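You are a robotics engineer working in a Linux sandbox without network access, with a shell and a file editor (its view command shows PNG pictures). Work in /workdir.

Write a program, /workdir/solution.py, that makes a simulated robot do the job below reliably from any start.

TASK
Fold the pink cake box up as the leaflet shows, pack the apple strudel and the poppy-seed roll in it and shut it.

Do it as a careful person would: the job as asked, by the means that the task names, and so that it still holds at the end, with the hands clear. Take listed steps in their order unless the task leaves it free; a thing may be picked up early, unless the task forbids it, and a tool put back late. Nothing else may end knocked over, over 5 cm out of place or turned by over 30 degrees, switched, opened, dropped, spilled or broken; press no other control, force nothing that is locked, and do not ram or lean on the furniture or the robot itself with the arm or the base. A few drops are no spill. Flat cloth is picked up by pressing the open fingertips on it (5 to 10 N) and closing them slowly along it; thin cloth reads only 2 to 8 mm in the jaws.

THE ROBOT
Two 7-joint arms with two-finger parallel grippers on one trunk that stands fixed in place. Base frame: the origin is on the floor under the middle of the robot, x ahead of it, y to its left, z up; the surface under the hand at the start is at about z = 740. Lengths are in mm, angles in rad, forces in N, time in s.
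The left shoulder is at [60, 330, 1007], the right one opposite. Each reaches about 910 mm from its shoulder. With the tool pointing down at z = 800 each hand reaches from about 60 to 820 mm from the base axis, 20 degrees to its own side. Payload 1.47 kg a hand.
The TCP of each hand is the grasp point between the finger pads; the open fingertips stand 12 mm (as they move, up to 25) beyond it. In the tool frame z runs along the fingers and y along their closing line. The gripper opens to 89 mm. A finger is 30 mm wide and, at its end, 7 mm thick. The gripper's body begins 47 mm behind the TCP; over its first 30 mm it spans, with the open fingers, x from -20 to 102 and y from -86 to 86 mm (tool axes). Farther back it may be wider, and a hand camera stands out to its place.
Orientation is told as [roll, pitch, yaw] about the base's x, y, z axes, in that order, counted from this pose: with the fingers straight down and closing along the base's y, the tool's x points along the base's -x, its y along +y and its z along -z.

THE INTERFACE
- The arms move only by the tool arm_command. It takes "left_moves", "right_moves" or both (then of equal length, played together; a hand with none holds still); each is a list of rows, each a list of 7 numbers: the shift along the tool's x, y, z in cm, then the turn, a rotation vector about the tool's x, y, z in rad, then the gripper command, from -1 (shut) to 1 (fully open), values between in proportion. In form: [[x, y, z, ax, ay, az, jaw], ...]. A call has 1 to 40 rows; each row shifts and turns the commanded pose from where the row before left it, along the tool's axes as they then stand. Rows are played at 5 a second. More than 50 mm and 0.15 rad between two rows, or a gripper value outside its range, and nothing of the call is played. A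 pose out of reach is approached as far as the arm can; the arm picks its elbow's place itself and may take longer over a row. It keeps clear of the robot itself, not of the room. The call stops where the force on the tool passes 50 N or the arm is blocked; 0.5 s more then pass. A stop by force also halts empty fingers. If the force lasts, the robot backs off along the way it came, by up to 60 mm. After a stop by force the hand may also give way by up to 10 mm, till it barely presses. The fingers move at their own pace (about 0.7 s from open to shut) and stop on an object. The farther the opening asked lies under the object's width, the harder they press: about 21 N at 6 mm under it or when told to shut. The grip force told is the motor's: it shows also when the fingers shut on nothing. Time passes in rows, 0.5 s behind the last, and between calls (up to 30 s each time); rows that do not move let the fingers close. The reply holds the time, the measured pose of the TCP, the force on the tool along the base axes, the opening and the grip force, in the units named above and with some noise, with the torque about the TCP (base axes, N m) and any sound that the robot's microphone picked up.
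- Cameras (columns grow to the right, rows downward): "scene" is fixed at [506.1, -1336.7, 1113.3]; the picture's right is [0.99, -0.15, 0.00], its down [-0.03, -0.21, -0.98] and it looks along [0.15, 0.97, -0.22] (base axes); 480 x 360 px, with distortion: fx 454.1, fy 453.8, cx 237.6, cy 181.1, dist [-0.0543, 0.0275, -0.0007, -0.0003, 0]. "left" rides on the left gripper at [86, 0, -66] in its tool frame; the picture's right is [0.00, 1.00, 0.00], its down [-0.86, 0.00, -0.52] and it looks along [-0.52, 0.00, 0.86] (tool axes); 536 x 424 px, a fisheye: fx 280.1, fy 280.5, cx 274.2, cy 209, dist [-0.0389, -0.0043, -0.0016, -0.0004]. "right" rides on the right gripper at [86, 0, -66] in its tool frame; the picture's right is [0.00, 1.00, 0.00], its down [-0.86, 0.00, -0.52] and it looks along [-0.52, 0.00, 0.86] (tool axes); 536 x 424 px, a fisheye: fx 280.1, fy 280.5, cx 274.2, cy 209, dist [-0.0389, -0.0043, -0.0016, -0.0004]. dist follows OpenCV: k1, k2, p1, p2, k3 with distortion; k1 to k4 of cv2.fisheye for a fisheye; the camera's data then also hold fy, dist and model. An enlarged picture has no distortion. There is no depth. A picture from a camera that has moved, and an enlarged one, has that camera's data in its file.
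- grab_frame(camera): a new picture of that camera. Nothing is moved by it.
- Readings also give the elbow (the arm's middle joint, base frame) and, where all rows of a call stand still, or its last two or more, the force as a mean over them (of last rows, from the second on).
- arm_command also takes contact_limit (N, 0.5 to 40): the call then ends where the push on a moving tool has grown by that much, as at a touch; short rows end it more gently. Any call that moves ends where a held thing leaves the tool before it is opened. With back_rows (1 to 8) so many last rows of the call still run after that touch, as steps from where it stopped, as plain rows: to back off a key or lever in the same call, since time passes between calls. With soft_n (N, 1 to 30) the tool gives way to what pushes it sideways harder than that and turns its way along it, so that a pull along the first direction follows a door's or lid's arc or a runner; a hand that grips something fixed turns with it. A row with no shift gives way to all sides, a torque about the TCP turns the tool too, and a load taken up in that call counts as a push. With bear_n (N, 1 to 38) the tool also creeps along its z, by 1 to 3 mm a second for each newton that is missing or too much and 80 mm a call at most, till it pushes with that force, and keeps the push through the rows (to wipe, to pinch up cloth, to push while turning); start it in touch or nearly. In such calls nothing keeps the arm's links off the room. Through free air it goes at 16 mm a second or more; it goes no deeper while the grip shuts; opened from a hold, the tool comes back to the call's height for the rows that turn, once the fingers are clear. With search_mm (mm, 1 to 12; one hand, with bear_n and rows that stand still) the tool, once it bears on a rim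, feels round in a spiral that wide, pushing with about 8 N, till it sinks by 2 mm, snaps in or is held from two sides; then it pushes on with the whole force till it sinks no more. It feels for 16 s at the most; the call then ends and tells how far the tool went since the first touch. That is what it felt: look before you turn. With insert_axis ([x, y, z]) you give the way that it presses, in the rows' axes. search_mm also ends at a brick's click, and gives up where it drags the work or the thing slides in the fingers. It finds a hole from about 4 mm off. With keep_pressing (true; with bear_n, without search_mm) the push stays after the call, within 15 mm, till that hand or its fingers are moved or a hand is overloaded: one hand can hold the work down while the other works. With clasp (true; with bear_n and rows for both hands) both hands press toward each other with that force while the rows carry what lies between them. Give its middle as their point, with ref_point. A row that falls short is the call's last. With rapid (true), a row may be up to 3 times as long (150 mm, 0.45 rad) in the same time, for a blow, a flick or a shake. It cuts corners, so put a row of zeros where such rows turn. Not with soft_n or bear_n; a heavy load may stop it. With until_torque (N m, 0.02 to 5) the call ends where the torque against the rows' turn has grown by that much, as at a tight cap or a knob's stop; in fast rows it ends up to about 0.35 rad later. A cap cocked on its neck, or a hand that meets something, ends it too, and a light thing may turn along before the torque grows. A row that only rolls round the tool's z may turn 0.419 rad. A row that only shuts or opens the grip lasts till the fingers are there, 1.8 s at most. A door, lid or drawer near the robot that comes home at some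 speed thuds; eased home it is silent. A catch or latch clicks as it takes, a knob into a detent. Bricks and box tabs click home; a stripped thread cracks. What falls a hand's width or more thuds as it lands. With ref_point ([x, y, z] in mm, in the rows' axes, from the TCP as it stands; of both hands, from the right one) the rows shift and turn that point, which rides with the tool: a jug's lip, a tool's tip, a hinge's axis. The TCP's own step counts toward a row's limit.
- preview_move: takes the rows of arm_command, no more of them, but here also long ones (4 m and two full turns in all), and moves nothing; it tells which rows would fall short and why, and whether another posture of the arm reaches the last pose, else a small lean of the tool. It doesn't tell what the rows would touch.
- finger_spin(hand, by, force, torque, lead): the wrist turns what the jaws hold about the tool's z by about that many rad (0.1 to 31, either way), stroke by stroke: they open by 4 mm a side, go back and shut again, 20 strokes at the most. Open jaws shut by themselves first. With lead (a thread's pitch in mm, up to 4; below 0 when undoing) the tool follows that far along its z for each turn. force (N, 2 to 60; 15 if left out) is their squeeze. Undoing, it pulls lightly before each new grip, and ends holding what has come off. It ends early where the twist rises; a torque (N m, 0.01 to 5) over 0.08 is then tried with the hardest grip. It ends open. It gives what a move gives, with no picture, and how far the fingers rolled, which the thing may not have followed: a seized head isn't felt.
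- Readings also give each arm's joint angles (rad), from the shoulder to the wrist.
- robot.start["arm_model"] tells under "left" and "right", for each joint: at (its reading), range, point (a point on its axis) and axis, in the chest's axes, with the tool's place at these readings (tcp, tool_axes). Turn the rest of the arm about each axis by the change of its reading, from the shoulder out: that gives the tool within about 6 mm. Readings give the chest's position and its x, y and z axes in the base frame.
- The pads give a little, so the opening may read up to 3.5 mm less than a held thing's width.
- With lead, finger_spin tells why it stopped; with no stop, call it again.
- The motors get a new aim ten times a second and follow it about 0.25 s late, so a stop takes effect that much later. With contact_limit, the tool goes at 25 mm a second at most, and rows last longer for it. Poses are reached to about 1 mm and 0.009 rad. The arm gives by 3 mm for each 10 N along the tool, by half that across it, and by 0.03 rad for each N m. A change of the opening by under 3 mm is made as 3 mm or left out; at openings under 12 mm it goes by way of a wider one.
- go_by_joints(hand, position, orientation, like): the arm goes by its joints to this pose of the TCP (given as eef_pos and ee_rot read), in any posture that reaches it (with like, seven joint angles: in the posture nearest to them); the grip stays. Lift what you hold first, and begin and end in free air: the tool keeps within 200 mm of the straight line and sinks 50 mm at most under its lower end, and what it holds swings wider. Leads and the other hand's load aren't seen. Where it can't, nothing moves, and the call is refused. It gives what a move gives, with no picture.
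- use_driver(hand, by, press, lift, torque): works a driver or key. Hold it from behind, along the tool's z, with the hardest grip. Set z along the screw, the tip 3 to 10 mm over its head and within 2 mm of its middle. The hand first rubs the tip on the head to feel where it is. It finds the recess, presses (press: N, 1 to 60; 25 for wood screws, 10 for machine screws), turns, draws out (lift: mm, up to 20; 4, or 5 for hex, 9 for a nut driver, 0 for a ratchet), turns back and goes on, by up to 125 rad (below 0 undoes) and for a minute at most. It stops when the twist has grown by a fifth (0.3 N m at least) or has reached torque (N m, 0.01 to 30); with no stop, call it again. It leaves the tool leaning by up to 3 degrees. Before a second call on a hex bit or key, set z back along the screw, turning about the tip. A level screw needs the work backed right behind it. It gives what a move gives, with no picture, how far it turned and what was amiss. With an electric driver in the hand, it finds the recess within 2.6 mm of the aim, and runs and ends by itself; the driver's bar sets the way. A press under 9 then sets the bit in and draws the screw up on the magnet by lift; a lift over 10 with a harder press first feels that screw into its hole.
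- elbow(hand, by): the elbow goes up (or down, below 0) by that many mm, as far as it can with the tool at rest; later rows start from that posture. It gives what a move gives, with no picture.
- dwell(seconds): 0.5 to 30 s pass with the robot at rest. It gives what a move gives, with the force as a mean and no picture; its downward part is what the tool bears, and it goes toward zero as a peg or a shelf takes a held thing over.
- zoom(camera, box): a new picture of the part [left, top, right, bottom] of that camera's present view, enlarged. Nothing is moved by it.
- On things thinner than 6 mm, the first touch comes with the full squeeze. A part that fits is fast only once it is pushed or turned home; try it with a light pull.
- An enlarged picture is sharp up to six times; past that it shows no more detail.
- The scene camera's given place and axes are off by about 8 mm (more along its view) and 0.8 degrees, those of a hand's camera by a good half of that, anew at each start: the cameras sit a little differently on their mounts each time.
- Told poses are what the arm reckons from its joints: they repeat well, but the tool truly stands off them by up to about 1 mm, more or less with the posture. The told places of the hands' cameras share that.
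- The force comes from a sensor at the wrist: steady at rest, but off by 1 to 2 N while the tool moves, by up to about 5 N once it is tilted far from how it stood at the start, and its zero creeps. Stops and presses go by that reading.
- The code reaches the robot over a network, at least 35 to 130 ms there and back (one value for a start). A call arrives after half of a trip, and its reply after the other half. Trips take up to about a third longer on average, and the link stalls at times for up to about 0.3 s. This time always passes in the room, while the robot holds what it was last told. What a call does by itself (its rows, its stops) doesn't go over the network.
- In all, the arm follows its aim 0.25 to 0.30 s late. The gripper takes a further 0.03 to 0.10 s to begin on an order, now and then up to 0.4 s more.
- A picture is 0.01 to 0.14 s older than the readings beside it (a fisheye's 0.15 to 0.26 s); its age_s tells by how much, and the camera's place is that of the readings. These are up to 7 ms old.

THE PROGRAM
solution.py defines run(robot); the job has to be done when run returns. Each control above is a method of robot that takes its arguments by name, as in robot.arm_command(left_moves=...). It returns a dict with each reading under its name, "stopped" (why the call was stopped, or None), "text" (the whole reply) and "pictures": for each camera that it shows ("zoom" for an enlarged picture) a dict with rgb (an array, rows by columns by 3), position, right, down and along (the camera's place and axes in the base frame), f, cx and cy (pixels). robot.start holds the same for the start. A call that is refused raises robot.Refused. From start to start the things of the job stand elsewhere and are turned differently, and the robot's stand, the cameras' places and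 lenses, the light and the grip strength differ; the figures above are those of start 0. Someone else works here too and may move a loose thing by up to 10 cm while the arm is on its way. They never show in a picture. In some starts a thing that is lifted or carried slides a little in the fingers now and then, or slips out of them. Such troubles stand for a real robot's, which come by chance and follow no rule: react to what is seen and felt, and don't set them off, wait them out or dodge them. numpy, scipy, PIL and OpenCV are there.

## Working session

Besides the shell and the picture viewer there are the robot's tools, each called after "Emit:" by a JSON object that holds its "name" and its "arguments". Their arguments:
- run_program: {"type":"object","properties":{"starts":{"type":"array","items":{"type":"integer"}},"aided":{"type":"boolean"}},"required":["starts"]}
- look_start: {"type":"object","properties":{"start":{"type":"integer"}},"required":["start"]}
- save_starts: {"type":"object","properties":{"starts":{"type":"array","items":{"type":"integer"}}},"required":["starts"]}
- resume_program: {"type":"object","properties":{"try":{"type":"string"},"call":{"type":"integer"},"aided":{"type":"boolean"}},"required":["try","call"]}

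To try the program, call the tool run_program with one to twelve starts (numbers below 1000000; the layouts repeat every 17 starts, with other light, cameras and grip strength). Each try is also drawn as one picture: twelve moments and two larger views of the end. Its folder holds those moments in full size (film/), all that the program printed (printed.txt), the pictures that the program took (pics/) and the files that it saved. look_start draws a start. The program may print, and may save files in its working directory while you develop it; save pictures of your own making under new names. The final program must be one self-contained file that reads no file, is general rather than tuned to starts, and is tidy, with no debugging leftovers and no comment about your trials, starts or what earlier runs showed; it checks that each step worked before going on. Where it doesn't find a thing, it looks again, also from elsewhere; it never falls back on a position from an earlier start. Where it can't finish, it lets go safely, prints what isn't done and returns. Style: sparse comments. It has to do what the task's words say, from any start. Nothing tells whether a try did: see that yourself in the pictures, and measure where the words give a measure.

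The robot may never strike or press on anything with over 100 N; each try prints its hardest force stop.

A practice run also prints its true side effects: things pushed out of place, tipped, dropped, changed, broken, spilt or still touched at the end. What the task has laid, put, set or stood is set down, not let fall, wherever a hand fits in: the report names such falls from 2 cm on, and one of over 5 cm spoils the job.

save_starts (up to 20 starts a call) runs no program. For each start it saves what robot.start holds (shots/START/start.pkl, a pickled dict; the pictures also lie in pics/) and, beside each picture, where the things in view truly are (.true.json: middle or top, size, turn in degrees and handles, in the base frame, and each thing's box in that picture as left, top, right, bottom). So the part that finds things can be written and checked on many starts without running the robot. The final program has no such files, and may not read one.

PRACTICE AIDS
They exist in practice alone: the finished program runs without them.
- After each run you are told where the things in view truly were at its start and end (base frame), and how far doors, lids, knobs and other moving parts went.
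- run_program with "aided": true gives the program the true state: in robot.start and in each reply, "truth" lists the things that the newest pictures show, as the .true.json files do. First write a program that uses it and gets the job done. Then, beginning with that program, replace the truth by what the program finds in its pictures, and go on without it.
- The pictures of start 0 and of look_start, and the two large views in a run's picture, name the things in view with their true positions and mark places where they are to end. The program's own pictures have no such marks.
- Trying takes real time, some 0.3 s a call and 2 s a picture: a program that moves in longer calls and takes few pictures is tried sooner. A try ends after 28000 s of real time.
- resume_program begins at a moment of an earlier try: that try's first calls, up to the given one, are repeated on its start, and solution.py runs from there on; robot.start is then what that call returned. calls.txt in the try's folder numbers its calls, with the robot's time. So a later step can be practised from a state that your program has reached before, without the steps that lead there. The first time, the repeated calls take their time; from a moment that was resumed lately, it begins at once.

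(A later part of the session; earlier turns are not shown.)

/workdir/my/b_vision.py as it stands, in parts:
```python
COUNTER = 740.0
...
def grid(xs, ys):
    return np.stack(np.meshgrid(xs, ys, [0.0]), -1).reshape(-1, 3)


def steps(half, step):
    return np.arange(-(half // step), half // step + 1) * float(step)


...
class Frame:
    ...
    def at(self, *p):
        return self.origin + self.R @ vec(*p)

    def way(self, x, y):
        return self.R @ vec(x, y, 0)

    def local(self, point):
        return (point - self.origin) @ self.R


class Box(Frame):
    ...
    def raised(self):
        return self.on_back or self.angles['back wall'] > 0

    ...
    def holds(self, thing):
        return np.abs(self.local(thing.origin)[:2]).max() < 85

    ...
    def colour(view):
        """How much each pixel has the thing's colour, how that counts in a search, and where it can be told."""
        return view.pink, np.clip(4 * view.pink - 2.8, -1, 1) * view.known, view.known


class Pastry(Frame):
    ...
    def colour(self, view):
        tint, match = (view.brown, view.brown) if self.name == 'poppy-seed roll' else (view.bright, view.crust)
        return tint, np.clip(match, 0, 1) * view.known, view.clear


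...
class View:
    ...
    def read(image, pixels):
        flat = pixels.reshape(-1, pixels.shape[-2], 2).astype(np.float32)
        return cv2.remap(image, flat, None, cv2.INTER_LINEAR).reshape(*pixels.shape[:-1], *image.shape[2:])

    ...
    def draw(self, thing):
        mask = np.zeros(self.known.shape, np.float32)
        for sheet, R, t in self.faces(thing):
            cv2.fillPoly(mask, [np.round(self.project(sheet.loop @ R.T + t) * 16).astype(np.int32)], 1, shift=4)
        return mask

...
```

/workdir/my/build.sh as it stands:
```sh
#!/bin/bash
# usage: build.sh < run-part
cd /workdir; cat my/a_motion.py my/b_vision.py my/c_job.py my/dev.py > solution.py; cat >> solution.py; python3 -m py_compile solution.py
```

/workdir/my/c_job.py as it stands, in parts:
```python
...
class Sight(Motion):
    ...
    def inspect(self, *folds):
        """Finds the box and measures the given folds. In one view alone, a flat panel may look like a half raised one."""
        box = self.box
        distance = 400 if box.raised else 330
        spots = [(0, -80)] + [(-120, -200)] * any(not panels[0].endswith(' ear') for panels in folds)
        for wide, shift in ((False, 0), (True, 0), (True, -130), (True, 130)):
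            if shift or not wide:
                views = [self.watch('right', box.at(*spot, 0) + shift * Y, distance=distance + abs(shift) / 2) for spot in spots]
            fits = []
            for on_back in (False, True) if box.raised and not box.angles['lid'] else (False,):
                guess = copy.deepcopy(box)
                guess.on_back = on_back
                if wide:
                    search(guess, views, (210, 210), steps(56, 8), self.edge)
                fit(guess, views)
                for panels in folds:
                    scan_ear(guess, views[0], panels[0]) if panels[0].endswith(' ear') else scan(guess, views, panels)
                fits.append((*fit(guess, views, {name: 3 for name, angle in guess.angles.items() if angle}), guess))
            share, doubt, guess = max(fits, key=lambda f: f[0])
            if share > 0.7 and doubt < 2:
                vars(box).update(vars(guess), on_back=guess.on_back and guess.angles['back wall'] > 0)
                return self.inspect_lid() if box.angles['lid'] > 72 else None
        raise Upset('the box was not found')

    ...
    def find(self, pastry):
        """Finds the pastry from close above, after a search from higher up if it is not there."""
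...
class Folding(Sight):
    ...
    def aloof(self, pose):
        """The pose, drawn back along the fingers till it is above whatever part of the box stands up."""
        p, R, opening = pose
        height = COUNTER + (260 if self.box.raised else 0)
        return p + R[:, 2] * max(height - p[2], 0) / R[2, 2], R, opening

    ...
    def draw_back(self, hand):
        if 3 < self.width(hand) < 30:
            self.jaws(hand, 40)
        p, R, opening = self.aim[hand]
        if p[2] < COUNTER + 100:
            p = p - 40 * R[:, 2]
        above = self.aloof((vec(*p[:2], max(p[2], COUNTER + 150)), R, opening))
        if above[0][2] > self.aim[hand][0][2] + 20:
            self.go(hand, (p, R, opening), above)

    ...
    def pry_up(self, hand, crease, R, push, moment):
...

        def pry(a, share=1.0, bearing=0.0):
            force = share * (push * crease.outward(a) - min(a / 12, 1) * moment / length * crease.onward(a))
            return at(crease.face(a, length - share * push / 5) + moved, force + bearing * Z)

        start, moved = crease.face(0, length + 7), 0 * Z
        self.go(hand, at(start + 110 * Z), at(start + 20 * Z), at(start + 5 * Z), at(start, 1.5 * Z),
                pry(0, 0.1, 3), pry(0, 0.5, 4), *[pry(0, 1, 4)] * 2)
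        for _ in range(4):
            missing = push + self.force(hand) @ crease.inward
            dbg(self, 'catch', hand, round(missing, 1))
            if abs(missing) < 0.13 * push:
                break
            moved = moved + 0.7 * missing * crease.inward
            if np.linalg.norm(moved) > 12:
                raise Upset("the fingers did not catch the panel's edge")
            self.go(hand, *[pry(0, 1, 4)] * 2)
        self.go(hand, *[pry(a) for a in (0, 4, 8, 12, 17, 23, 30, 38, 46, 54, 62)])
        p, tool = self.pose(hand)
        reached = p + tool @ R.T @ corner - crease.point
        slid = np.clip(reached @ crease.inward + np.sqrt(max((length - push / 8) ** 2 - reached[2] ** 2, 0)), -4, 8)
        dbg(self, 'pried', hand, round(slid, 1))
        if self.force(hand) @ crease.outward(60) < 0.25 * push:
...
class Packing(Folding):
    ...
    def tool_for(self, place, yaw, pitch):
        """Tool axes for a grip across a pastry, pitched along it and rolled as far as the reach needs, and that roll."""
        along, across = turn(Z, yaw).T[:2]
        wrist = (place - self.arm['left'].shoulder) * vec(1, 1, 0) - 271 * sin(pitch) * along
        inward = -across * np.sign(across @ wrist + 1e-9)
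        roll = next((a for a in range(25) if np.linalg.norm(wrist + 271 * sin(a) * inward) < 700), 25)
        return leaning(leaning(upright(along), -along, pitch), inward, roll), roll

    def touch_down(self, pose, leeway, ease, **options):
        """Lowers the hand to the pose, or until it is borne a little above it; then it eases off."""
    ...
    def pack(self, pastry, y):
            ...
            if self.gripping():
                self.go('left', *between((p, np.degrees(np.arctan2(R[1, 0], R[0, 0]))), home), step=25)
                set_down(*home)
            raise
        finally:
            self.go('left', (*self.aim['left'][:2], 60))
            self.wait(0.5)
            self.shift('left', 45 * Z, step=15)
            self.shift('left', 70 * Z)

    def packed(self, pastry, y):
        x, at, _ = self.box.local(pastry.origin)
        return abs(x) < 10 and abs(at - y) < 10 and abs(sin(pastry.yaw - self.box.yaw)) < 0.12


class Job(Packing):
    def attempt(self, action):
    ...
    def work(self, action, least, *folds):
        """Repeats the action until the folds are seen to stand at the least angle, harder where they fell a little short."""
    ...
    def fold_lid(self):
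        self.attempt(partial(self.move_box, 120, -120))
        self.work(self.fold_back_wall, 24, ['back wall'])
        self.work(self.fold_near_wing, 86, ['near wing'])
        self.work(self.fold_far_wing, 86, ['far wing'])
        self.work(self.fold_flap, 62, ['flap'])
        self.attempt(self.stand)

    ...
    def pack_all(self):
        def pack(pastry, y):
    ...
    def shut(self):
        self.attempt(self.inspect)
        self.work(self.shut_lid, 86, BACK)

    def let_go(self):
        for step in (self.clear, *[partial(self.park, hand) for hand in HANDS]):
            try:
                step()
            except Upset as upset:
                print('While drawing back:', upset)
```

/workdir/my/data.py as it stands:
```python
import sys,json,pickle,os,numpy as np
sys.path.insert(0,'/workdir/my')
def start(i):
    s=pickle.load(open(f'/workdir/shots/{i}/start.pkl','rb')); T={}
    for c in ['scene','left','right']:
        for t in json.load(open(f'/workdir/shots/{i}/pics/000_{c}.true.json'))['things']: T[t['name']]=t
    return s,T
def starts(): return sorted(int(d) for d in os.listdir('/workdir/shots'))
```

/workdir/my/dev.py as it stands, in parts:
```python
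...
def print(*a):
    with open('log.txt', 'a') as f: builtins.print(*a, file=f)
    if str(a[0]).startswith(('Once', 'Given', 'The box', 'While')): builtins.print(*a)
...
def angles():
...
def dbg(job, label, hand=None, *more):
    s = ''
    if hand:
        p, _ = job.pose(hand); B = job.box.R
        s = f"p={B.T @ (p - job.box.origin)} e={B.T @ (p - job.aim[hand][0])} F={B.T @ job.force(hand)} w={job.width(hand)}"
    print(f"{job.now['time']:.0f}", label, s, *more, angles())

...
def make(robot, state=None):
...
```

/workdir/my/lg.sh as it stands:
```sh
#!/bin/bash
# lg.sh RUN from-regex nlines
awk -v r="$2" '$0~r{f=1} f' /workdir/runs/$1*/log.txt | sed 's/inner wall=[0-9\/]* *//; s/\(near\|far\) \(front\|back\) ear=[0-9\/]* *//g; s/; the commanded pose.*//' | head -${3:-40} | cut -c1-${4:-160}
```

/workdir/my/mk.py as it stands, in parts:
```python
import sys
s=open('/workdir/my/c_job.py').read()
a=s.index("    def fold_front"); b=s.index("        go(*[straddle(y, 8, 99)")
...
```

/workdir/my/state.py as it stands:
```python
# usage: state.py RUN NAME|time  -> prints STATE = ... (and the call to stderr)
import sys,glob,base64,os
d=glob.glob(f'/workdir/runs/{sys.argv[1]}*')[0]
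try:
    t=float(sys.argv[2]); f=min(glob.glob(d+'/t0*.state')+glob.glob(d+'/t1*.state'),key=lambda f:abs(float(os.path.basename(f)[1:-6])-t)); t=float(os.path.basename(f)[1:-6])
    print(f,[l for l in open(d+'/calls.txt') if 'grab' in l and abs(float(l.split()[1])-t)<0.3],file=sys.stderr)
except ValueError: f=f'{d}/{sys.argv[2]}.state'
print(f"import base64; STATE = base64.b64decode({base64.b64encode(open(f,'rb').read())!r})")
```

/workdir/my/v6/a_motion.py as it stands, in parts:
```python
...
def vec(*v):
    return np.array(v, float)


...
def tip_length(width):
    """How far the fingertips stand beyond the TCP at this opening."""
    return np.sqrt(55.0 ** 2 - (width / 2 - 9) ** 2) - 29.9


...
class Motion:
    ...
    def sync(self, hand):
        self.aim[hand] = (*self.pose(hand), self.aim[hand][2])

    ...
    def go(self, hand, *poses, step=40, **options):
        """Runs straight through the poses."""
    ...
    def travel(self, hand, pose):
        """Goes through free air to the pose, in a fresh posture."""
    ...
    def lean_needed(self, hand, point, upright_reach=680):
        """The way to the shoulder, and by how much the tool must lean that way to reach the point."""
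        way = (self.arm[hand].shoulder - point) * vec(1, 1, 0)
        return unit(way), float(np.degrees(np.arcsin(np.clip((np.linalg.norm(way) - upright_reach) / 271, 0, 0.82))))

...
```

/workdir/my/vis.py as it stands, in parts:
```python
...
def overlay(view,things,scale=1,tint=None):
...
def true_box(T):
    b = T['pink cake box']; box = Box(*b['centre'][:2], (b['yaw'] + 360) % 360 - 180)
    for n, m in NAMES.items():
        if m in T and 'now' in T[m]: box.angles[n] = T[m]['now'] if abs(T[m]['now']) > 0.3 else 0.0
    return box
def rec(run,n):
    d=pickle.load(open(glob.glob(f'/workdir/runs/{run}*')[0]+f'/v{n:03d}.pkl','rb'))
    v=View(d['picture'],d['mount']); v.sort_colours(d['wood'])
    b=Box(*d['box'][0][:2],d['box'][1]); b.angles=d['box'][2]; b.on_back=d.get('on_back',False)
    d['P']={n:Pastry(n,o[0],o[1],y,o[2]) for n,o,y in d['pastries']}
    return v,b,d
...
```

Emit:
{"name": "run_program", "arguments": {"starts": [8,10,11,12], "aided": true}}

```text
start 8: the program ran to its end; ended at 395 s after 230 calls; force stops 0; side effects: none; picture: runs/090_start8/film.png
truly, at the start (base frame, mm): pink cake box middle [637.0, -379.0, 741.0], turned 139.0 degrees; apple strudel middle [598.0, 17.0, 769.0], turned 93.0 degrees; pink cake box inside top [636.0, -380.0, 743.0], turned 139.0 degrees; poppy-seed roll middle [594.0, 101.0, 769.0], turned 93.0 degrees; cooling board middle [596.0, 59.0, 747.0], turned 93.0 degrees; pink cake box right back ear middle [471.0, -394.0, 741.0], turned to 0.0 degrees (shut 90.0, open 0.0); pink cake box right side middle [550.0, -303.0, 741.0], turned to 0.0 degrees (shut 90.0, open 0.0); pink cake box right lid wing middle [401.0, -491.0, 741.0], turned to 0.0 degrees (shut 90.0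, open 0.0); pink cake box back wall middle [558.0, -470.0, 741.0], turned to -0.0 degrees (shut 90.0, open 0.0); pink cake box right front ear middle [630.0, -210.0, 741.0], turned to -0.0 degrees (shut 90.0, open 0.0); pink cake box lid middle [483.0, -558.0, 741.0], turned to 0.0 degrees (shut 90.0, open 0.0); pink cake box front wall middle [716.0, -287.0, 741.0], turned to -0.0 degrees (shut 90.0, open 0.0)
truly, at the end (base frame, mm): pink cake box middle [515.0, -255.0, 741.0], turned 179.0 degrees; apple strudel middle [598.0, 17.0, 769.0], turned 93.0 degrees; pink cake box inside top [515.0, -257.0, 743.0], turned 179.0 degrees; poppy-seed roll middle [594.0, 101.0, 769.0], turned 93.0 degrees; pink cake box right lid wing middle [407.0, -493.0, 742.0], turned to 0.2 degrees (shut 90.0, open 0.0); pink cake box lid middle [513.0, -491.0, 741.0], turned to -0.0 degrees (shut 90.0, open 0.0); pink cake box right back ear middle [407.0, -369.0, 766.0], turned to -36.0 degrees (shut 90.0, open 0.0); pink cake box lid flap middle [512.0, -602.0, 742.0], turned to 0.3 degrees (shut 90.0, open 0.0); pink cake box back wall middle [514.0, -376.0, 741.0], turned to 0.0 degrees (shut 90.0, open 0.0); pink cake box left lid wing middle [618.0, -495.0, 742.0], turned to 0.1 degrees (shut 90.0, open 0.0); pink cake box right side middle [424.0, -254.0, 766.0], turned to 91.0 degrees (shut 90.0, open 0.0); pink cake box left back ear middle [629.0, -376.0, 742.0], turned to 0.3 degrees (shut 90.0, open 0.0)
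truly, parts that move: pink cake box right back ear turns from 90 (shut) to 0 (open) degrees: 0 at the start, -68.2 to 0 on the way, -36 at the end; pink cake box right side turns from 90 (shut) to 0 (open) degrees: 0 at the start, -0.1 to 157.6 on the way, 91 at the end; pink cake box right lid wing turns from 90 (shut) to 0 (open) degrees: 0 at the start, 0 to 0.2 on the way, 0.2 at the end; pink cake box back wall turns from 90 (shut) to 0 (open) degrees: -0 at the start, -0.1 to 0.1 on the way, 0 at the end; pink cake box right front ear turns from 90 (shut) to 0 (open) degrees: -0 at the start, -68.2 to 0.2 on the way, -36 at the end; pink cake box lid turns from 90 (shut) to 0 (open) degrees: 0 at the start, -0.1 to 0.1 on the way, -0 at the end; pink cake box front wall turns from 90 (shut) to 0 (open) degrees: -0 at the start, -0 to 0.1 on the way, 0 at the end; pink cake box lid flap turns from 90 (shut) to 0 (open) degrees: 0 at the start, 0 to 0.3 on the way, 0.3 at the end
Once more: the pink cake box has moved
Once more: the pink cake box has moved
Once more: the pink cake box has moved
Once more: the pink cake box has moved
Once more: the pink cake box has moved
Once more: the pink cake box has moved
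Given up, as the far side does not stay folded. Not done: folding the sides, the ears and the front wall; folding the back wall, the wings and the flap; packing the pastries; shutting the lid

start 10: the program ran to its end; ended at 1234 s after 643 calls; force stops 1, the hardest at 50 N; side effects: none; picture: runs/090_start10/film.png
truly, at the start (base frame, mm): pink cake box middle [547.0, -302.0, 741.0], turned 169.0 degrees; apple strudel middle [711.0, 74.0, 769.0], turned 178.0 degrees; pink cake box inside top [547.0, -304.0, 743.0], turned 169.0 degrees; poppy-seed roll middle [627.0, 77.0, 769.0], turned 178.0 degrees; pink cake box right back ear middle [412.0, -399.0, 741.0], turned to 0.0 degrees (shut 90.0, open 0.0); pink cake box right side middle [434.0, -281.0, 741.0], turned to 0.0 degrees (shut 90.0, open 0.0); pink cake box back wall middle [525.0, -421.0, 741.0], turned to -0.0 degrees (shut 90.0, open 0.0); pink cake box right lid wing middle [399.0, -518.0, 741.0], turned to 0.0 degrees (shut 90.0, open 0.0); pink cake box lid middle [504.0, -534.0, 741.0], turned to 0.0 degrees (shut 90.0, open 0.0); folded green t-shirt middle [648.0, 670.0, 771.0], turned -89.0 degrees; pink cake box right front ear middle [456.0, -160.0, 741.0], turned to -0.0 degrees (shut 90.0, open 0.0); pink cake box left back ear middle [639.0, -442.0, 741.0], turned to 0.0 degrees (shut 90.0, open 0.0); folded blue t-shirt middle [640.0, 661.0, 750.0], turned -91.0 degrees; pink cake box front wall middle [570.0, -183.0, 741.0], turned to -0.0 degrees (shut 90.0, open 0.0); pink cake box left side middle [661.0, -323.0, 741.0], turned to 0.0 degrees (shut 90.0, open 0.0); pink cake box left lid wing middle [607.0, -557.0, 741.0], turned to 0.0 degrees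 (shut 90.0, open 0.0)
truly, at the end (base frame, mm): pink cake box middle [517.0, -152.0, 741.0], turned -180.0 degrees; apple strudel middle [712.0, 74.0, 769.0], turned 178.0 degrees; pink cake box inside top [517.0, -153.0, 743.0], turned -180.0 degrees; poppy-seed roll middle [517.0, -195.0, 758.0], turned -90.0 degrees; pink cake box lid flap middle [520.0, -463.0, 840.0], turned to 78.2 degrees (shut 90.0, open 0.0); pink cake box right lid wing middle [434.0, -377.0, 808.0], turned to 94.2 degrees (shut 90.0, open 0.0); pink cake box lid middle [519.0, -379.0, 789.0], turned to -1.2 degrees (shut 90.0, open 0.0); pink cake box left lid wing middle [606.0, -375.0, 808.0], turned to 92.0 degrees (shut 90.0, open 0.0); pink cake box right back ear middle [453.0, -248.0, 766.0], turned to 83.8 degrees (shut 90.0, open 0.0); pink cake box back wall middle [518.0, -271.0, 750.0], turned to 20.9 degrees (shut 90.0, open 0.0); pink cake box left back ear middle [583.0, -247.0, 765.0], turned to 84.5 degrees (shut 90.0, open 0.0)
truly, parts that move: pink cake box right back ear turns from 90 (shut) to 0 (open) degrees: 0 at the start, -69.4 to 164.5 on the way, 83.8 at the end; pink cake box right side turns from 90 (shut) to 0 (open) degrees: 0 at the start, -0.1 to 158 on the way, 89.7 at the end; pink cake box back wall turns from 90 (shut) to 0 (open) degrees: -0 at the start, -0.1 to 90.5 on the way, 20.9 at the end; pink cake box right lid wing turns from 90 (shut) to 0 (open) degrees: 0 at the start, 0 to 161.5 on the way, 94.2 at the end; pink cake box lid turns from 90 (shut) to 0 (open) degrees: 0 at the start, -2.4 to 0.2 on the way, -1.2 at the end; pink cake box right front ear turns from 90 (shut) to 0 (open) degrees: -0 at the start, -69.5 to 163.6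 on the way, 89.6 at the end; pink cake box left back ear turns from 90 (shut) to 0 (open) degrees: 0 at the start, -75.8 to 164.6 on the way, 84.5 at the end; pink cake box front wall turns from 90 (shut) to 0 (open) degrees: -0 at the start, -0.1 to 90.7 on the way, 89.4 at the end
Once more: the pink cake box has moved
Once more: stopped in row 2 (left hand): the force on the tool passed its limit at 50 N (the readings are from after the stop); the commanded pose is now the measured one
Once more: the pink cake box has moved
Once more: the pink cake box has moved
Once more: the pink cake box has moved
Once more: the pink cake box has moved
Once more: the pink cake box has moved
Once more: the pink cake box has moved
Once more: the pink cake box has moved
Once more: the pink cake box has moved
Once more: something is in the way of the fingers
Once more: the pink cake box has moved
Once more: the left hand fell short of a pose
Once more: the left hand fell short of a pose
Once more: the left hand fell short of a pose
Given up, as a step kept going wrong. Not done: packing the pastries; shutting the lid
While drawing back: the left hand fell short of a pose

start 11: the program ran to its end; ended at 1586 s after 855 calls; force stops 0; side effects: none; picture: runs/090_start11/film.png
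truly, at the start (base frame, mm): pink cake box middle [560.0, -107.0, 741.0], turned 157.0 degrees; apple strudel middle [594.0, 257.0, 769.0], turned 1.0 degrees; pink cake box inside top [560.0, -109.0, 743.0], turned 157.0 degrees; poppy-seed roll middle [678.0, 259.0, 769.0], turned 1.0 degrees; cooling board middle [636.0, 258.0, 747.0], turned 1.0 degrees; pink cake box inner wall middle [628.0, 54.0, 741.0], turned to 0.0 degrees (shut 90.0, open 0.0); pink cake box right front ear middle [501.0, 50.0, 741.0], turned to -0.0 degrees (shut 90.0, open 0.0); pink cake box wall top middle [618.0, 29.0, 741.0], turned to -0.0 degrees (shut 90.0, open 0.0); pink cake box front wall middle [607.0, 4.0, 741.0], turned to -0.0 degrees (shut 90.0, open 0.0); pink cake box right back ear middle [407.0, -174.0, 741.0], turned to 0.0 degrees (shut 90.0, open 0.0); pink cake box right side middle [454.0, -63.0, 741.0], turned to 0.0 degrees (shut 90.0, open 0.0); pink cake box right lid wing middle [370.0, -287.0, 741.0], turned to 0.0 degrees (shut 90.0, open 0.0); pink cake box back wall middle [514.0, -219.0, 741.0], turned to -0.0 degrees (shut 90.0, open 0.0); pink cake box left front ear middle [714.0, -39.0, 741.0], turned to -0.0 degrees (shut 90.0, open 0.0); pink cake box lid middle [469.0, -325.0, 741.0], turned to 0.0 degrees (shut 90.0, open 0.0); leaven crock middle [960.0, 350.0, 821.0], turned -90.0 degrees
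truly, at the end (base frame, mm): pink cake box middle [541.0, -291.0, 741.0], turned 180.0 degrees; apple strudel middle [541.0, -338.0, 758.0], turned 89.0 degrees; pink cake box inside top [541.0, -293.0, 743.0], turned 180.0 degrees; poppy-seed roll middle [530.0, -168.0, 755.0], turned 90.0 degrees; pink cake box right lid wing middle [453.0, -504.0, 826.0], turned to 89.8 degrees (shut 90.0, open 0.0); pink cake box lid flap middle [540.0, -586.0, 869.0], turned to 78.4 degrees (shut 90.0, open 0.0); pink cake box lid middle [540.0, -510.0, 808.0], turned to -2.2 degrees (shut 90.0, open 0.0); pink cake box left lid wing middle [627.0, -505.0, 826.0], turned to 91.5 degrees (shut 90.0, open 0.0); pink cake box right back ear middle [476.0, -385.0, 765.0], turned to 88.0 degrees (shut 90.0, open 0.0); pink cake box back wall middle [540.0, -409.0, 754.0], turned to 29.9 degrees (shut 90.0, open 0.0); pink cake box right side middle [449.0, -291.0, 766.0], turned to 90.3 degrees (shut 90.0, open 0.0); pink cake box left back ear middle [605.0, -387.0, 766.0], turned to 84.2 degrees (shut 90.0, open 0.0); pink cake box left side middle [632.0, -291.0, 766.0], turned to 89.6 degrees (shut 90.0, open 0.0); pink cake box right front ear middle [479.0, -198.0, 765.0], turned to 89.6 degrees (shut 90.0, open 0.0); pink cake box wall top middle [541.0, -197.0, 790.0], turned to 88.1 degrees (shut 90.0, open 0.0)
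truly, parts that move: pink cake box inner wall turns from 90 (shut) to 0 (open) degrees: 0 at the start, 0 to 109.5 on the way, 91 at the end; pink cake box right front ear turns from 90 (shut) to 0 (open) degrees: -0 at the start, -70.9 to 164.4 on the way, 89.6 at the end; pink cake box wall top turns from 90 (shut) to 0 (open) degrees: -0 at the start, -0 to 97.9 on the way, 88.1 at the end; pink cake box front wall turns from 90 (shut) to 0 (open) degrees: -0 at the start, -0.1 to 90.8 on the way, 89.4 at the end; pink cake box right back ear turns from 90 (shut) to 0 (open) degrees: 0 at the start, -70.9 to 167.7 on the way, 88 at the end; pink cake box right side turns from 90 (shut) to 0 (open) degrees: 0 at the start, 0 to 158.5 on the way, 90.3 at the end; pink cake box right lid wing turns from 90 (shut) to 0 (open) degrees: 0 at the start, 0 to 154.5 on the way, 89.8 at the end; pink cake box back wall turns from 90 (shut) to 0 (open) degrees: -0 at the start, -0.2 to 90.5 on the way, 29.9 at the end
Once more: the pink cake box has moved
Once more: the pink cake box has moved
Once more: the pink cake box has moved
Once more: the pink cake box has moved
Once more: the pink cake box has moved
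Once more: the pink cake box has moved
Once more: the pink cake box has moved
Once more: the pink cake box has moved
Once more: the pink cake box has moved
Once more: the pink cake box has moved
Once more: stopped in row 4 (left hand): the force on the tool changed by as much as was asked; the commanded pose now lies on the row's line, as far along as the tool got
Once more: the pink cake box has moved
Once more: the pastry is not in the fingers
Once more: the poppy-seed roll is not seen between the fingers and over the box
Once more: the poppy-seed roll is not seen between the fingers and over the box
Given up, as a step kept going wrong. Not done: packing the pastries; shutting the lid

start 12: the program ran to its end; ended at 1653 s after 813 calls; force stops 0; side effects: none; picture: runs/090_start12/film.png
truly, at the start (base frame, mm): pink cake box middle [641.0, -218.0, 741.0], turned 174.0 degrees; apple strudel middle [583.0, 194.0, 769.0], turned 48.0 degrees; pink cake box inside top [640.0, -220.0, 743.0], turned 174.0 degrees; poppy-seed roll middle [639.0, 256.0, 769.0], turned 48.0 degrees; folded green t-shirt middle [648.0, 770.0, 771.0], turned -89.0 degrees; pink cake box right side middle [526.0, -205.0, 741.0], turned to 0.0 degrees (shut 90.0, open 0.0); pink cake box right back ear middle [512.0, -325.0, 741.0], turned to 0.0 degrees (shut 90.0, open 0.0); folded blue t-shirt middle [640.0, 761.0, 750.0], turned -91.0 degrees; pink cake box right front ear middle [539.0, -84.0, 741.0], turned to -0.0 degrees (shut 90.0, open 0.0); pink cake box right lid wing middle [509.0, -444.0, 741.0], turned to 0.0 degrees (shut 90.0, open 0.0); pink cake box back wall middle [627.0, -338.0, 741.0], turned to -0.0 degrees (shut 90.0, open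 0.0)
truly, at the end (base frame, mm): pink cake box middle [525.0, 38.0, 741.0], turned 180.0 degrees; apple strudel middle [524.0, -9.0, 758.0], turned 90.0 degrees; pink cake box inside top [525.0, 36.0, 743.0], turned 180.0 degrees; poppy-seed roll middle [524.0, 66.0, 758.0], turned 90.0 degrees; pink cake box wall top middle [526.0, 131.0, 790.0], turned to 90.0 degrees (shut 90.0, open 0.0); pink cake box front wall middle [526.0, 134.0, 766.0], turned to 89.4 degrees (shut 90.0, open 0.0); cooling board middle [617.0, 234.0, 747.0], turned 51.0 degrees; pink cake box right side middle [433.0, 38.0, 766.0], turned to 89.3 degrees (shut 90.0, open 0.0); pink cake box lid flap middle [524.0, -122.0, 962.0], turned to 78.9 degrees (shut 90.0, open 0.0)
truly, parts that move: pink cake box right side turns from 90 (shut) to 0 (open) degrees: 0 at the start, -0.3 to 157.6 on the way, 89.3 at the end; pink cake box right back ear turns from 90 (shut) to 0 (open) degrees: 0 at the start, -67.8 to 164.5 on the way, 86 at the end; pink cake box right front ear turns from 90 (shut) to 0 (open) degrees: -0 at the start, -67.9 to 163.4 on the way, 89.6 at the end; pink cake box right lid wing turns from 90 (shut) to 0 (open) degrees: 0 at the start, 0 to 157.9 on the way, 76.7 at the end; pink cake box back wall turns from 90 (shut) to 0 (open) degrees: -0 at the start, -0.1 to 91.1 on the way, 46.6 at the end; pink cake box lid flap turns from 90 (shut) to 0 (open) degrees: 0 at the start, 0 to 134.9 on the way, 78.9 at the end; pink cake box lid turns from 90 (shut) to 0 (open) degrees: 0 at the start, -1.8 to 53.9 on the way, 28.1 at the end; pink cake box left lid wing turns from 90 (shut) to 0 (open) degrees: 0 at the start, 0 to 156.5 on the way, 91.1 at the end
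Once more: the pink cake box has moved
Once more: the pink cake box has moved
Once more: the pink cake box has moved
Once more: the pink cake box has moved
Once more: the pink cake box has moved
Once more: the pink cake box has moved
Once more: the pink cake box has moved
Once more: the pink cake box has moved
Once more: the pink cake box has moved
Once more: something is in the way of the fingers
Once more: the poppy-seed roll is not seen between the fingers and over the box
Once more: the pink cake box has moved
Given up, as the lid does not stay folded. Not done: shutting the lid
```

```bash
cd /workdir; my/lg.sh 090_start8 'fold_side far' 12 130; cat my/vis.py | head -38
```

```text
  -- in fold_side far
  -- SHOVED pink cake box -3 -64
271 hold p=[-27.3  42.4  30.8] e=[-0.4 -8.3 24.1] F=[-5.9  0.7 23.6] w=0.0 Rbear=-36 Rfear=-36 Rside=91 |515 -256 -1
    v23 pink  share=0.38 doubt=1.8 err=[  0.  -64.   -1.2]
Once more: the pink cake box has moved
    v25 pink  share=0.95 doubt=0.6 err=[ 2.7 -1.  -0.4] far side=47/0
299 hold p=[-27.1  42.3  30.7] e=[-0.1 -8.2 22.1] F=[-6.1  1.2 24.5] w=0.0  |515 -256 -1
    v26 pink  share=0.23 doubt=2.0 err=[ 1.5  1.  -0.1]
Once more: the pink cake box has moved
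    v28 pink  share=0.93 doubt=0.6 err=[ 2.3 -0.3 -0.4] far side=47/0
326 hold p=[-27.8  42.   30.7] e=[-0.7 -8.6 22.1] F=[-6.7  1.  24.7] w=0.0  |515 -256 -1
    v29 pink  share=0.21 doubt=2.0 err=[ 1.2  1.6 -0.2]
import sys,time
sys.path.insert(0,'/workdir/my')
exec(open('/workdir/my/a_motion.py').read()+open('/workdir/my/b_vision.py').read())
from data import *
from PIL import Image
np.set_printoptions(precision=1, suppress=True, linewidth=200)
def overlay(view,things,scale=1,tint=None):
    im=view.lens['rgb'].copy()
    if tint is not None: im=np.repeat((np.clip(tint,0,1)*255).astype(np.uint8)[...,None],3,2); im[view.known<0.5]=(0,0,120)
    im=cv2.resize(im,None,fx=scale,fy=scale,interpolation=cv2.INTER_CUBIC)
    for th in things:
        for sheet,R,t in view.faces(th):
            cv2.polylines(im,[np.round(((view.project(sheet.loop@R.T+t)+0.5)*scale-0.5)*16).astype(np.int32)],True,(0,255,255),1,cv2.LINE_AA,4)
        f,n,e,_=view.edges(th,4)
        for p in e: cv2.circle(im,tuple(np.round((p+0.5)*scale-0.5).astype(int)),1,(0,255,0),-1)
    return im
def montage(ims,cols=3,out='/workdir/my/m.png'):
    h,w=ims[0].shape[:2]; M=np.zeros((h*((len(ims)+cols-1)//cols),w*cols,3),np.uint8)
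    for k,i in enumerate(ims): M[k//cols*h:k//cols*h+h,k%cols*w:k%cols*w+w]=i
    Image.fromarray(M).save(out)
wrap=lambda a,p=360:(a+p/2)%p-p/2
import pickle,glob
NAMES = {n: n.replace('near', 'right').replace('far', 'left').replace('wing', 'lid wing').replace('flap', 'lid flap') for n in Box.PANELS}
def true_box(T):
    b = T['pink cake box']; box = Box(*b['centre'][:2], (b['yaw'] + 360) % 360 - 180)
    for n, m in NAMES.items():
        if m in T and 'now' in T[m]: box.angles[n] = T[m]['now'] if abs(T[m]['now']) > 0.3 else 0.0
    return box
def rec(run,n):
    d=pickle.load(open(glob.glob(f'/workdir/runs/{run}*')[0]+f'/v{n:03d}.pkl','rb'))
    v=View(d['picture'],d['mount']); v.sort_colours(d['wood'])
    b=Box(*d['box'][0][:2],d['box'][1]); b.angles=d['box'][2]; b.on_back=d.get('on_back',False)
    d['P']={n:Pastry(n,o[0],o[1],y,o[2]) for n,o,y in d['pastries']}
    return v,b,d
import json
def pic(run,name):
    d=glob.glob(f'/workdir/runs/{run}*')[0]+'/pics/'+name
    j=json.load(open(d+'.json')); j['rgb']=np.array(Image.open(d+'.png').convert('RGB')); return j
```

```bash
cd /workdir; cat > my/t18.py <<'EOF'
exec(open('/workdir/my/vis.py').read())
ims=[];V=[]
for n in (24,25,26):
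    v,b,d=rec('090_start8',n); t=true_box(d['truth']); V.append(v)
    ims.append(np.vstack([v.lens['rgb'],overlay(v,[t],tint=v.pink/1.5)]))
M=np.hstack(ims); Image.fromarray(cv2.resize(M,None,fx=0.75,fy=0.75,interpolation=cv2.INTER_AREA)).save('/workdir/my/m.png')
for v in V[:2]:
    s=[]
    for a in range(0,100,9):
        t.angles['far side']=a; s.append((v.draw(t)*t.colour(v)[1]).sum())
    print(np.round(np.array(s)-max(s)))
EOF
python3 my/t18.py
```

```text
[    0.  -357.  -537.  -583.  -419.  -123.  -408. -1108. -1990. -3018. -4138. -5320.]
[0. 0. 0. 0. 0. 0. 0. 0. 0. 0. 0. 0.]
```

View /workdir/my/m.png

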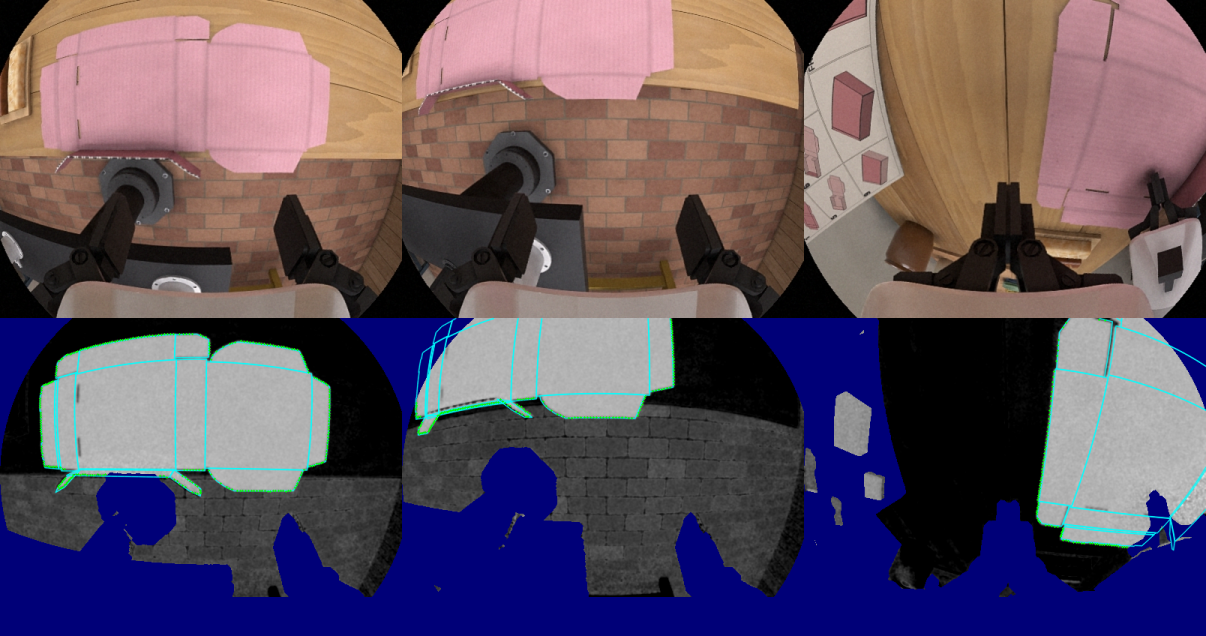

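```bash
cd /workdir; sed -i 's/\[(-120, -200)\]/[(110, -190)]/' my/c_job.py; grep -B4 -A1 "passed its limit" runs/090_start10/log.txt | head -6| cut -c1-130; grep still runs/090_start10/log.txt | head -2 | cut -c1-110; my/lg.sh 090_start10 'in pack' 40 250 | grep -v -E "share=0.[23].*pink|poppy share|changed by as" | awk '!s[$0]++' | cut -c1-250; echo; my/lg.sh 090_start11 'in pack' 90 125 | grep -v -E "pink  share=0.[23]|(poppy|apple) share"
```

```text
    v15 pink  share=0.97 doubt=0.6 err=[-2.  -0.2 -0.6]
147 hold p=[32.4 42.5 31.1] e=[10.5 -3.9 26.9] F=[ 5.1  1.3 24.2] w=0.0  |519 -253 -2
    v16 pink  share=0.98 doubt=1.1 err=[-0.9 -0.3 -0.6]
151 catch p=[-142.1   23.2   26.6] e=[-7.7  0.7 -3.1] F=[-9.9  1.3  0.7] w=0.0 5.1  |519 -253 -2
  STOP stopped in row 2 (left hand): the force on the tool passed its limit at 50 N (the readings are from after the stop); the co
Once more: stopped in row 2 (left hand): the force on the tool passed its limit at 50 N (the readings are from after the stop); th
678 still p=[  39.3 -226.9   29.7] e=[11.6 -1.5 18.6] F=[ 5.7  0.9 25.7] w=0.0  |514 -168 1 z=794.0 tilt=33
724 still p=[  39.1 -225.8   29.8] e=[ 9.5 -2.6 16. ] F=[ 5.1 -0.8 24.3] w=0.0  |514 -167 1 z=794.0 tilt=33
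  -- in pack poppy-seed roll
  -- SHOVED poppy-seed roll -44 -6
Once more: something is in the way of the fingers
    v75 pink  share=0.95 doubt=1.2 err=[-1.3 -0.1  0.2] near wing=118/94
    v75 pink  share=0.40 doubt=3.4 err=[ 4.8 -6.3 -4.6] near side=95/90 near wing=118/94
   grip 46.8 2.3 [1.2 0.4 1.5]
1144 in hand  -1.0 lidflap=78 |517 -152 0
    v78 pink  share=0.72 doubt=0.8 err=[-1.4 -2.3 -0.1]
  STOP stopped in row 11 (left hand): the held thing left the tool
   grip 46.8 2.0 [ 0.7  1.1 -0.6]
1155 down p=[  0.4 -42.3  30. ] e=[ 0.4 -0.3  0.7] F=[0.4 1.8 1. ] w=46.8  |517 -152 0
    v79 pink  share=0.94 doubt=1.2 err=[-0.9  0.3  0.2] near wing=118/94
    v79 pink  share=0.39 doubt=3.2 err=[ 4.6 -6.7 -4.5] near side=96/90 near wing=118/94
    v81 pink  share=0.94 doubt=1.2 err=[-1.3  0.3  0.2] near wing=118/94
    v81 pink  share=0.37 doubt=3.3 err=[ 5.5 -5.9 -4.7] near side=95/90 near wing=118/94
    v82 apple share=0.96 doubt=1.4 err=[ 0.6 -1.7  0. ] -0
    v82 apple share=0.96 doubt=1.3 err=[ 0.6 -1.7  0. ] -0
  -- in pack apple strudel
  -- SHOVED pink cake box -18 37
    v83 apple share=0.80 doubt=1.2 err=[-0.  -0.7  0. ] -0
   grip 46.8 2.2 [0.8 1.2 1.1]
1210 in hand  0.0  |517 -152 0
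    v84 pink  share=0.01 doubt=2.7 err=[-19.2  37.4  -3.1]
   grip 46.3 1.8 [ 0.5  1.1 -1.6]
1223 down p=[203.6 198.2  43.5] e=[-0.4 -0.2  0. ] F=[ 0.6  1.3 -1.7] w=46.3  |517 -152 0
Once more: the pink cake box has moved
  ! left hand out of reach, approached as far as the arm can: row 3 (row 3: the arm is stretched; short by 23.0 mm and 0.0 rad) [[0.36, 1.1, 0.07, 0.41, -0.06, 1.62, -1.22]]
Once more: the left hand fell short of a pose

  -- in pack apple strudel
  -- SHOVED apple strudel 4 -47
   grip 46.8 2.4 [ 0.8 -0.8  2.9]
  STOP stopped in row 9 (left hand): the held thing left the tool
   grip 46.8 1.8 [ 0.4 -0.9  0.2]
1243 in hand  -33.0 innerwall=88 walltop=91 lidflap=78 lid=-2 |535 -286 4
   grip 46.8 2.0 [ 0.5 -0.4  0.8]
  STOP stopped in row 4 (left hand): the force on the tool changed by as much as was asked
Once more: stopped in row 4 (left hand): the force on the tool changed by as much as was asked
    v82 pink  share=0.15 doubt=4.2 err=[ -9.5 208.3  -0.7] near wing=84/90 far wing=86/92
    v82 pink  share=1.00 doubt=2.0 err=[-1.6  1.5 -0.1] 
   grip 47.3 3.7 [ 0.3 -0.5  1.9]
1315 in hand  -5.0  |535 -286 4
    v89 pink  share=0.99 doubt=0.6 err=[-1.8 -1.8 -0.6]
  STOP stopped in row 8 (left hand): the force on the tool changed by as much as was asked
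  STOP stopped in row 3 (left hand): the force on the tool changed by as much as was asked
  STOP stopped in row 3 (left hand): the force on the tool changed by as much as was asked
1325 down p=[ -0.3 -36.4  43.7] e=[-0.3  0.4 -0.6] F=[ 0.4 -0.6 -0.8] w=46.8  |535 -286 4
    v90 pink  share=1.00 doubt=1.2 err=[-1.7  0.  -0.1] 
    v92 pink  share=1.00 doubt=1.1 err=[-1.9  0.5 -0.1] 
  -- in pack poppy-seed roll
  -- SHOVED pink cake box -4 -64
   grip 46.8 2.6 [ 1.  -0.2  3.1]
1382 in hand  3.0  |535 -286 4
    v95 pink  share=0.12 doubt=2.2 err=[ -7.1 -63.8   3.6]
   grip 46.8 2.1 [ 0.6 -0.5 -1.2]
  STOP stopped in row 11 (left hand): the force on the tool changed by as much as was asked
1399 down p=[235.3 583.   44.9] e=[-0.8  0.5 -1.4] F=[ 0.4 -0.7 -1.4] w=46.8  |535 -286 4
Once more: the pink cake box has moved
    v96 pink  share=0.94 doubt=1.3 err=[-1.6 -0.1 -0.1] 
   grip 46.3 2.3 [ 0.5 -0.4  2.8]
  STOP stopped in row 24 (left hand): the held thing left the tool
   grip 45.6 0.0 [ 0.6 -0.4  0.4]
   grip 45.6 0.0 [ 0.6 -0.4  0.4]
Once more: the pastry is not in the fingers
    v99 pink  share=0.48 doubt=3.0 err=[ 0.4 29.8 -0.5] 
    v99 pink  share=0.98 doubt=1.1 err=[-0.5  1.  -0.3] 
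  STOP stopped in row 2 (left hand): the force on the tool changed by as much as was asked
   grip 49.9 8.4 [ 0.1 -1.4  3.4]
1500 in hand  -33.0 innerwall=90 bwall=31 |547 -400 -1 z=809.0 tilt=7
   grip 49.9 8.1 [ 0.6 -0.3 -3.6]
  STOP stopped in row 8 (left hand): the force on the tool changed by as much as was asked
  STOP stopped in row 3 (left hand): the force on the tool changed by as much as was asked
  STOP stopped in row 3 (left hand): the force on the tool changed by as much as was asked
1515 down p=[-12.7 123.3  56.4] e=[0.1 0.2 0.1] F=[ 0.9 -0.3 -0.1] w=46.3  |540 -306 0
Once more: the poppy-seed roll is not seen between the fingers and over the box
    v106 pink  share=0.97 doubt=1.1 err=[-1.7  1.7  0. ] 
  STOP stopped in row 2 (left hand): the force on the tool changed by as much as was asked
  STOP stopped in row 1 (left hand): the force on the tool changed by as much as was asked
   grip 48.7 7.0 [ 1. -2.  3.]
1560 in hand  -33.0 walltop=88 |548 -385 0 z=804.0 tilt=5
   grip 49.7 8.0 [ 0.8 -0.4 -3.7]
  STOP stopped in row 7 (left hand): the force on the tool changed by as much as was asked
  STOP stopped in row 3 (left hand): the force on the tool changed by as much as was asked
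  STOP stopped in row 4 (left hand): the force on the tool changed by as much as was asked
1577 down p=[-10.9 123.6  56.2] e=[ 0.2  0.2 -0.2] F=[ 0.4 -0.2  0.3] w=46.1  |541 -291 0
Once more: the poppy-seed roll is not seen between the fingers and over the box
Given up, as a step kept going wrong. Not done: packing the pastries; shutting the lid
```

```bash
cd /workdir; my/lg.sh 090_start12 'in shut_lid' 26 165
```

```text
  -- in shut_lid 0
  -- SHOVED pink cake box -58 -56
    v89 pink  share=0.00 doubt=2.7 err=[-57.5 -55.2   6.7]
Once more: the pink cake box has moved
    v91 pink  share=0.07 doubt=5.4 err=[-40.1 -61.4  -0.5] back wall=36/27 lid=36/-1
    v91 pink  share=0.31 doubt=2.4 err=[ -9.6 -28.7   2.9] back wall=55/27 lid=51/-1
    v91 pink  share=0.91 doubt=1.2 err=[ 1.2  2.2 -0.5] back wall=19/27 lid=13/-1 flap=70/78
    v91 pink  share=0.22 doubt=2.8 err=[  10.4 -230.6   72.7] lid=21/-1
    v92 pink  share=0.66 doubt=0.6 err=[-2.9 -1.1 -0.2]
1335 lid up p=[  -0.3 -139.2   90.5] e=[-0.3  0.2 -0.6] F=[-0.  -0.5 -0.4] w=0.0 lid=4 Rbear=89 bwall=77 Lbear=89 |514 -126 1
1338 wall up p=[  1.5 -85.3  97.6] e=[ 1.5 -4.9  2.8] F=[-2.4 -8.8  5.3] w=0.0 lid=41 Rbear=91 bwall=91 Lbear=92 |515 -120 1
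1339 lid down p=[  3.  -82.1  97. ] e=[ 3.  -9.3  7.4] F=[ -3.3 -15.8  13.3] w=0.0 Rbear=102 Lbear=102 |517 -117 1
1345 forked p=[  4.5  87.7 135.2] e=[ 4.5  0.7 12.7] F=[-0.9  7.3 15.6] w=36.8 Rlidwing=81 lidflap=110 lid=54 Rbear=88 bwall=71 Lbear=88 |515 -87 1
1348 backed p=[  -0.2 -123.3   57.4] e=[-0.2 -0.1  0.3] F=[-0.2  0.4 -0.7] w=0.0  |515 -88 1
1350 bent p=[ -0.2  71.4 112. ] e=[-0.2 -0.8  0.3] F=[ 0.1 -1.1 -0.2] w=35.6 lid=28 bwall=52 |515 -88 1
1352 tucked p=[-0.1 79.2 86.7] e=[-0.1 -0.3  0.6] F=[ 0.4 -1.2 -0.6] w=35.6  |515 -88 1
1354 free p=[ 0.3 95.3 84.3] e=[ 0.3 -0.4  0.3] F=[ 0.5 -0.8  0.2] w=35.6  |515 -88 1
1377 pressed p=[-0.7 98.  63.1] e=[0.  0.3 0.3] F=[ 0.6 -0.5 -0.4] w=35.6  |515 -88 1
1378 released p=[ 0.  95.  85.5] e=[0.  0.5 0.2] F=[-0.2 -0.2 -0.3] w=35.6  |515 -88 1
1379 unbacked p=[  -0.1 -138.    57.5] e=[-0.1  0.2  0.4] F=[-0.3  0.5 -0.4] w=0.0 Rbear=86 bwall=48 |515 -88 1
    v94 pink  share=0.90 doubt=1.0 err=[ 1.1  4.4 -0.5] back wall=40/46 lid=32/27 flap=70/79
    v95 pink  share=0.78 doubt=1.3 err=[-2.4  1.5 -0.2]
1419 lid up p=[   0.2 -139.7   90.3] e=[ 0.2 -0.3 -0.8] F=[-0.3 -0.2 -0.4] w=0.0 lidflap=79 lid=32 Rbear=88 bwall=67 |515 -88 1
1422 wall up p=[  2.6 -84.7  99. ] e=[ 2.6 -4.3  4.2] F=[-1.7 -7.4  7.3] w=0.0 lid=42 Rbear=90 bwall=91 Lbear=90 |517 -80 1
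1423 lid down p=[  4.4 -81.5  98.7] e=[ 4.4 -8.7  9.1] F=[ -3.  -15.1  16.5] w=0.0 Rbear=97 Lbear=97 |518 -77 1
1428 forked p=[  1.1  88.1 124.2] e=[1.1 1.2 1.6] F=[1.3 3.4 2.8] w=35.6 lidflap=132 lid=53 Rbear=88 bwall=70 innerwall=88 Lbear=88 |517 -44 1
```

```bash
cd /workdir; grep -n "Rlidwing" runs/090_start12/log.txt | head -8 | sed 's/p=\[.*w=[0-9.]*//' | cut -c1-110; python3 - <<'EOF'
s=open('/workdir/my/c_job.py').read()
def rep(a,b):
    global s
    assert s.count(a)==1,(a,s.count(a))
    s=s.replace(a,b)
rep('''        above = self.aloof((vec(*p[:2], max(p[2], COUNTER + 150)), R, opening))
''','''        way, lean = self.lean_needed(hand, p)
        above = self.aloof((vec(*p[:2], max(p[2], COUNTER + 150)) + 40 * way * (lean > 0), R, opening))
''')
rep('''            self.shift('left', 70 * Z)

''','''            self.shift('left', 70 * Z + 25 * self.lean_needed('left', pastry.origin)[0])

    def room_for_fingers(self, pastry):
        """The least shift across the pastry after which the fingers on its sides are clear of the box's walls."""
        span = pastry.origin + grid((-17, 0, 17), steps(48, 4)) @ pastry.R.T
        for shift in sorted(steps(70, 2), key=abs):
            out = (np.abs(self.box.local(span + pastry.way(0, shift))[:, :2]) + (3, 0)).max(1)
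            if (out < 84).all() if self.box.holds(pastry) else (out > 104).all():
                return shift
        return 0

    def nudge(self, pastry, shift):
        """Draws a dropped pastry sideways, by a light touch on its top."""
        R = self.tool_for(pastry.origin, (pastry.yaw + 90) % 180 - 90, 0)[0]
        top = pastry.at(0, 0, 30) - tip_length(0) * R[:, 2], R, 0
        self.travel('left', raised(top, 110))
        self.go('left', raised(top, 45))
        self.touch_down(raised(top, 1), 40, 1, step=2, contact_limit=2)
        self.shift('left', pastry.way(0, shift + 5 * np.sign(shift)), step=2, bear_n=4)
        dbg(self, 'nudged', 'left', shift)
        self.sync('left')
        self.shift('left', 110 * Z)

''')
rep('''            for _ in range(4):
                self.inspect()
                self.find(pastry)
                if self.packed(pastry, y):
                    return
                self.pack(pastry, y)
''','''            for _ in range(5):
                self.inspect()
                self.find(pastry)
                if self.packed(pastry, y):
                    return
                shift = self.room_for_fingers(pastry)
                self.nudge(pastry, shift) if shift else self.pack(pastry, y)
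''')
rep('''        self.work(self.fold_near_wing, 86, ['near wing'])
        self.work(self.fold_far_wing, 86, ['far wing'])
        self.work(self.fold_flap, 62, ['flap'])
''','''        folds = (self.fold_near_wing, 86, 'near wing'), (self.fold_far_wing, 86, 'far wing'), (self.fold_flap, 62, 'flap')
        for action, least, panel in folds:
            self.work(action, least, [panel])
        self.attempt(partial(self.inspect, ['near wing'], ['far wing']))
        for action, least, panel in folds:
            if self.box.angles[panel] < least - 2:
                self.work(action, least, [panel])
''')
open('/workdir/my/c_job.py','w').write(s)
EOF
ls runs/090_start11/t01[34]*.state | xargs -n1 basename | tr '\n' ' '; (python3 my/state.py 090_start11 1455; cat <<'EOF'
def run(robot):
    job=make(robot,STATE)
    try:
        job.pastries[1].origin=job.box.at(0,32,64)
        job.pastries.sort(key=lambda p: p.name)
        job.arm['left'].shoulder, keep = job.pastries[0].origin, job.arm['left'].shoulder
        job.pastries.sort(key=lambda p: np.linalg.norm(p.origin - job.arm['left'].shoulder)); job.arm['left'].shoulder=keep
        job.pastries=type('L',(list,),{'sort':lambda s,**k:None})(job.pastries)
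        job.pack_all(); job.shut()
    except Failed as f: print('Given up', f)
    job.let_go()
EOF
) | my/build.sh
```

```text
112:708 pried  5.4 Rlidwing=64 |513 -140 2 z=794.0 tilt=33
113:720 over  Rlidwing=158 |513 -140 2 z=794.0 tilt=33
118:761 hold  Rlidwing=92 |513 -140 2 z=794.0 tilt=33
140:950 hold  Rlidwing=89 Rbear=84 bwall=26 Llidwing=91 |514 -136 1 z=784.0 tilt=26
146:1000 hold  Rlidwing=83 |514 -137 1 z=785.0 tilt=27
226:1345 forked  Rlidwing=81 lidflap=110 lid=54 Rbear=88 bwall=71 Lbear=88 |515 -87 1
251:1506 wall up  Rlidwing=79 lid=42 Rbear=90 bwall=91 walltop=91 Lbear=90 |519 -36 1
267:1600 forked  Rlidwing=77 lidflap=113 lid=53 Rbear=88 bwall=74 Lbear=89 |524 39 0
t01335.8.state t01350.6.state t01410.3.state t01460.4.state /workdir/runs/090_start11/t01460.4.state ['759 1460.5 s grab_frame\n']
```

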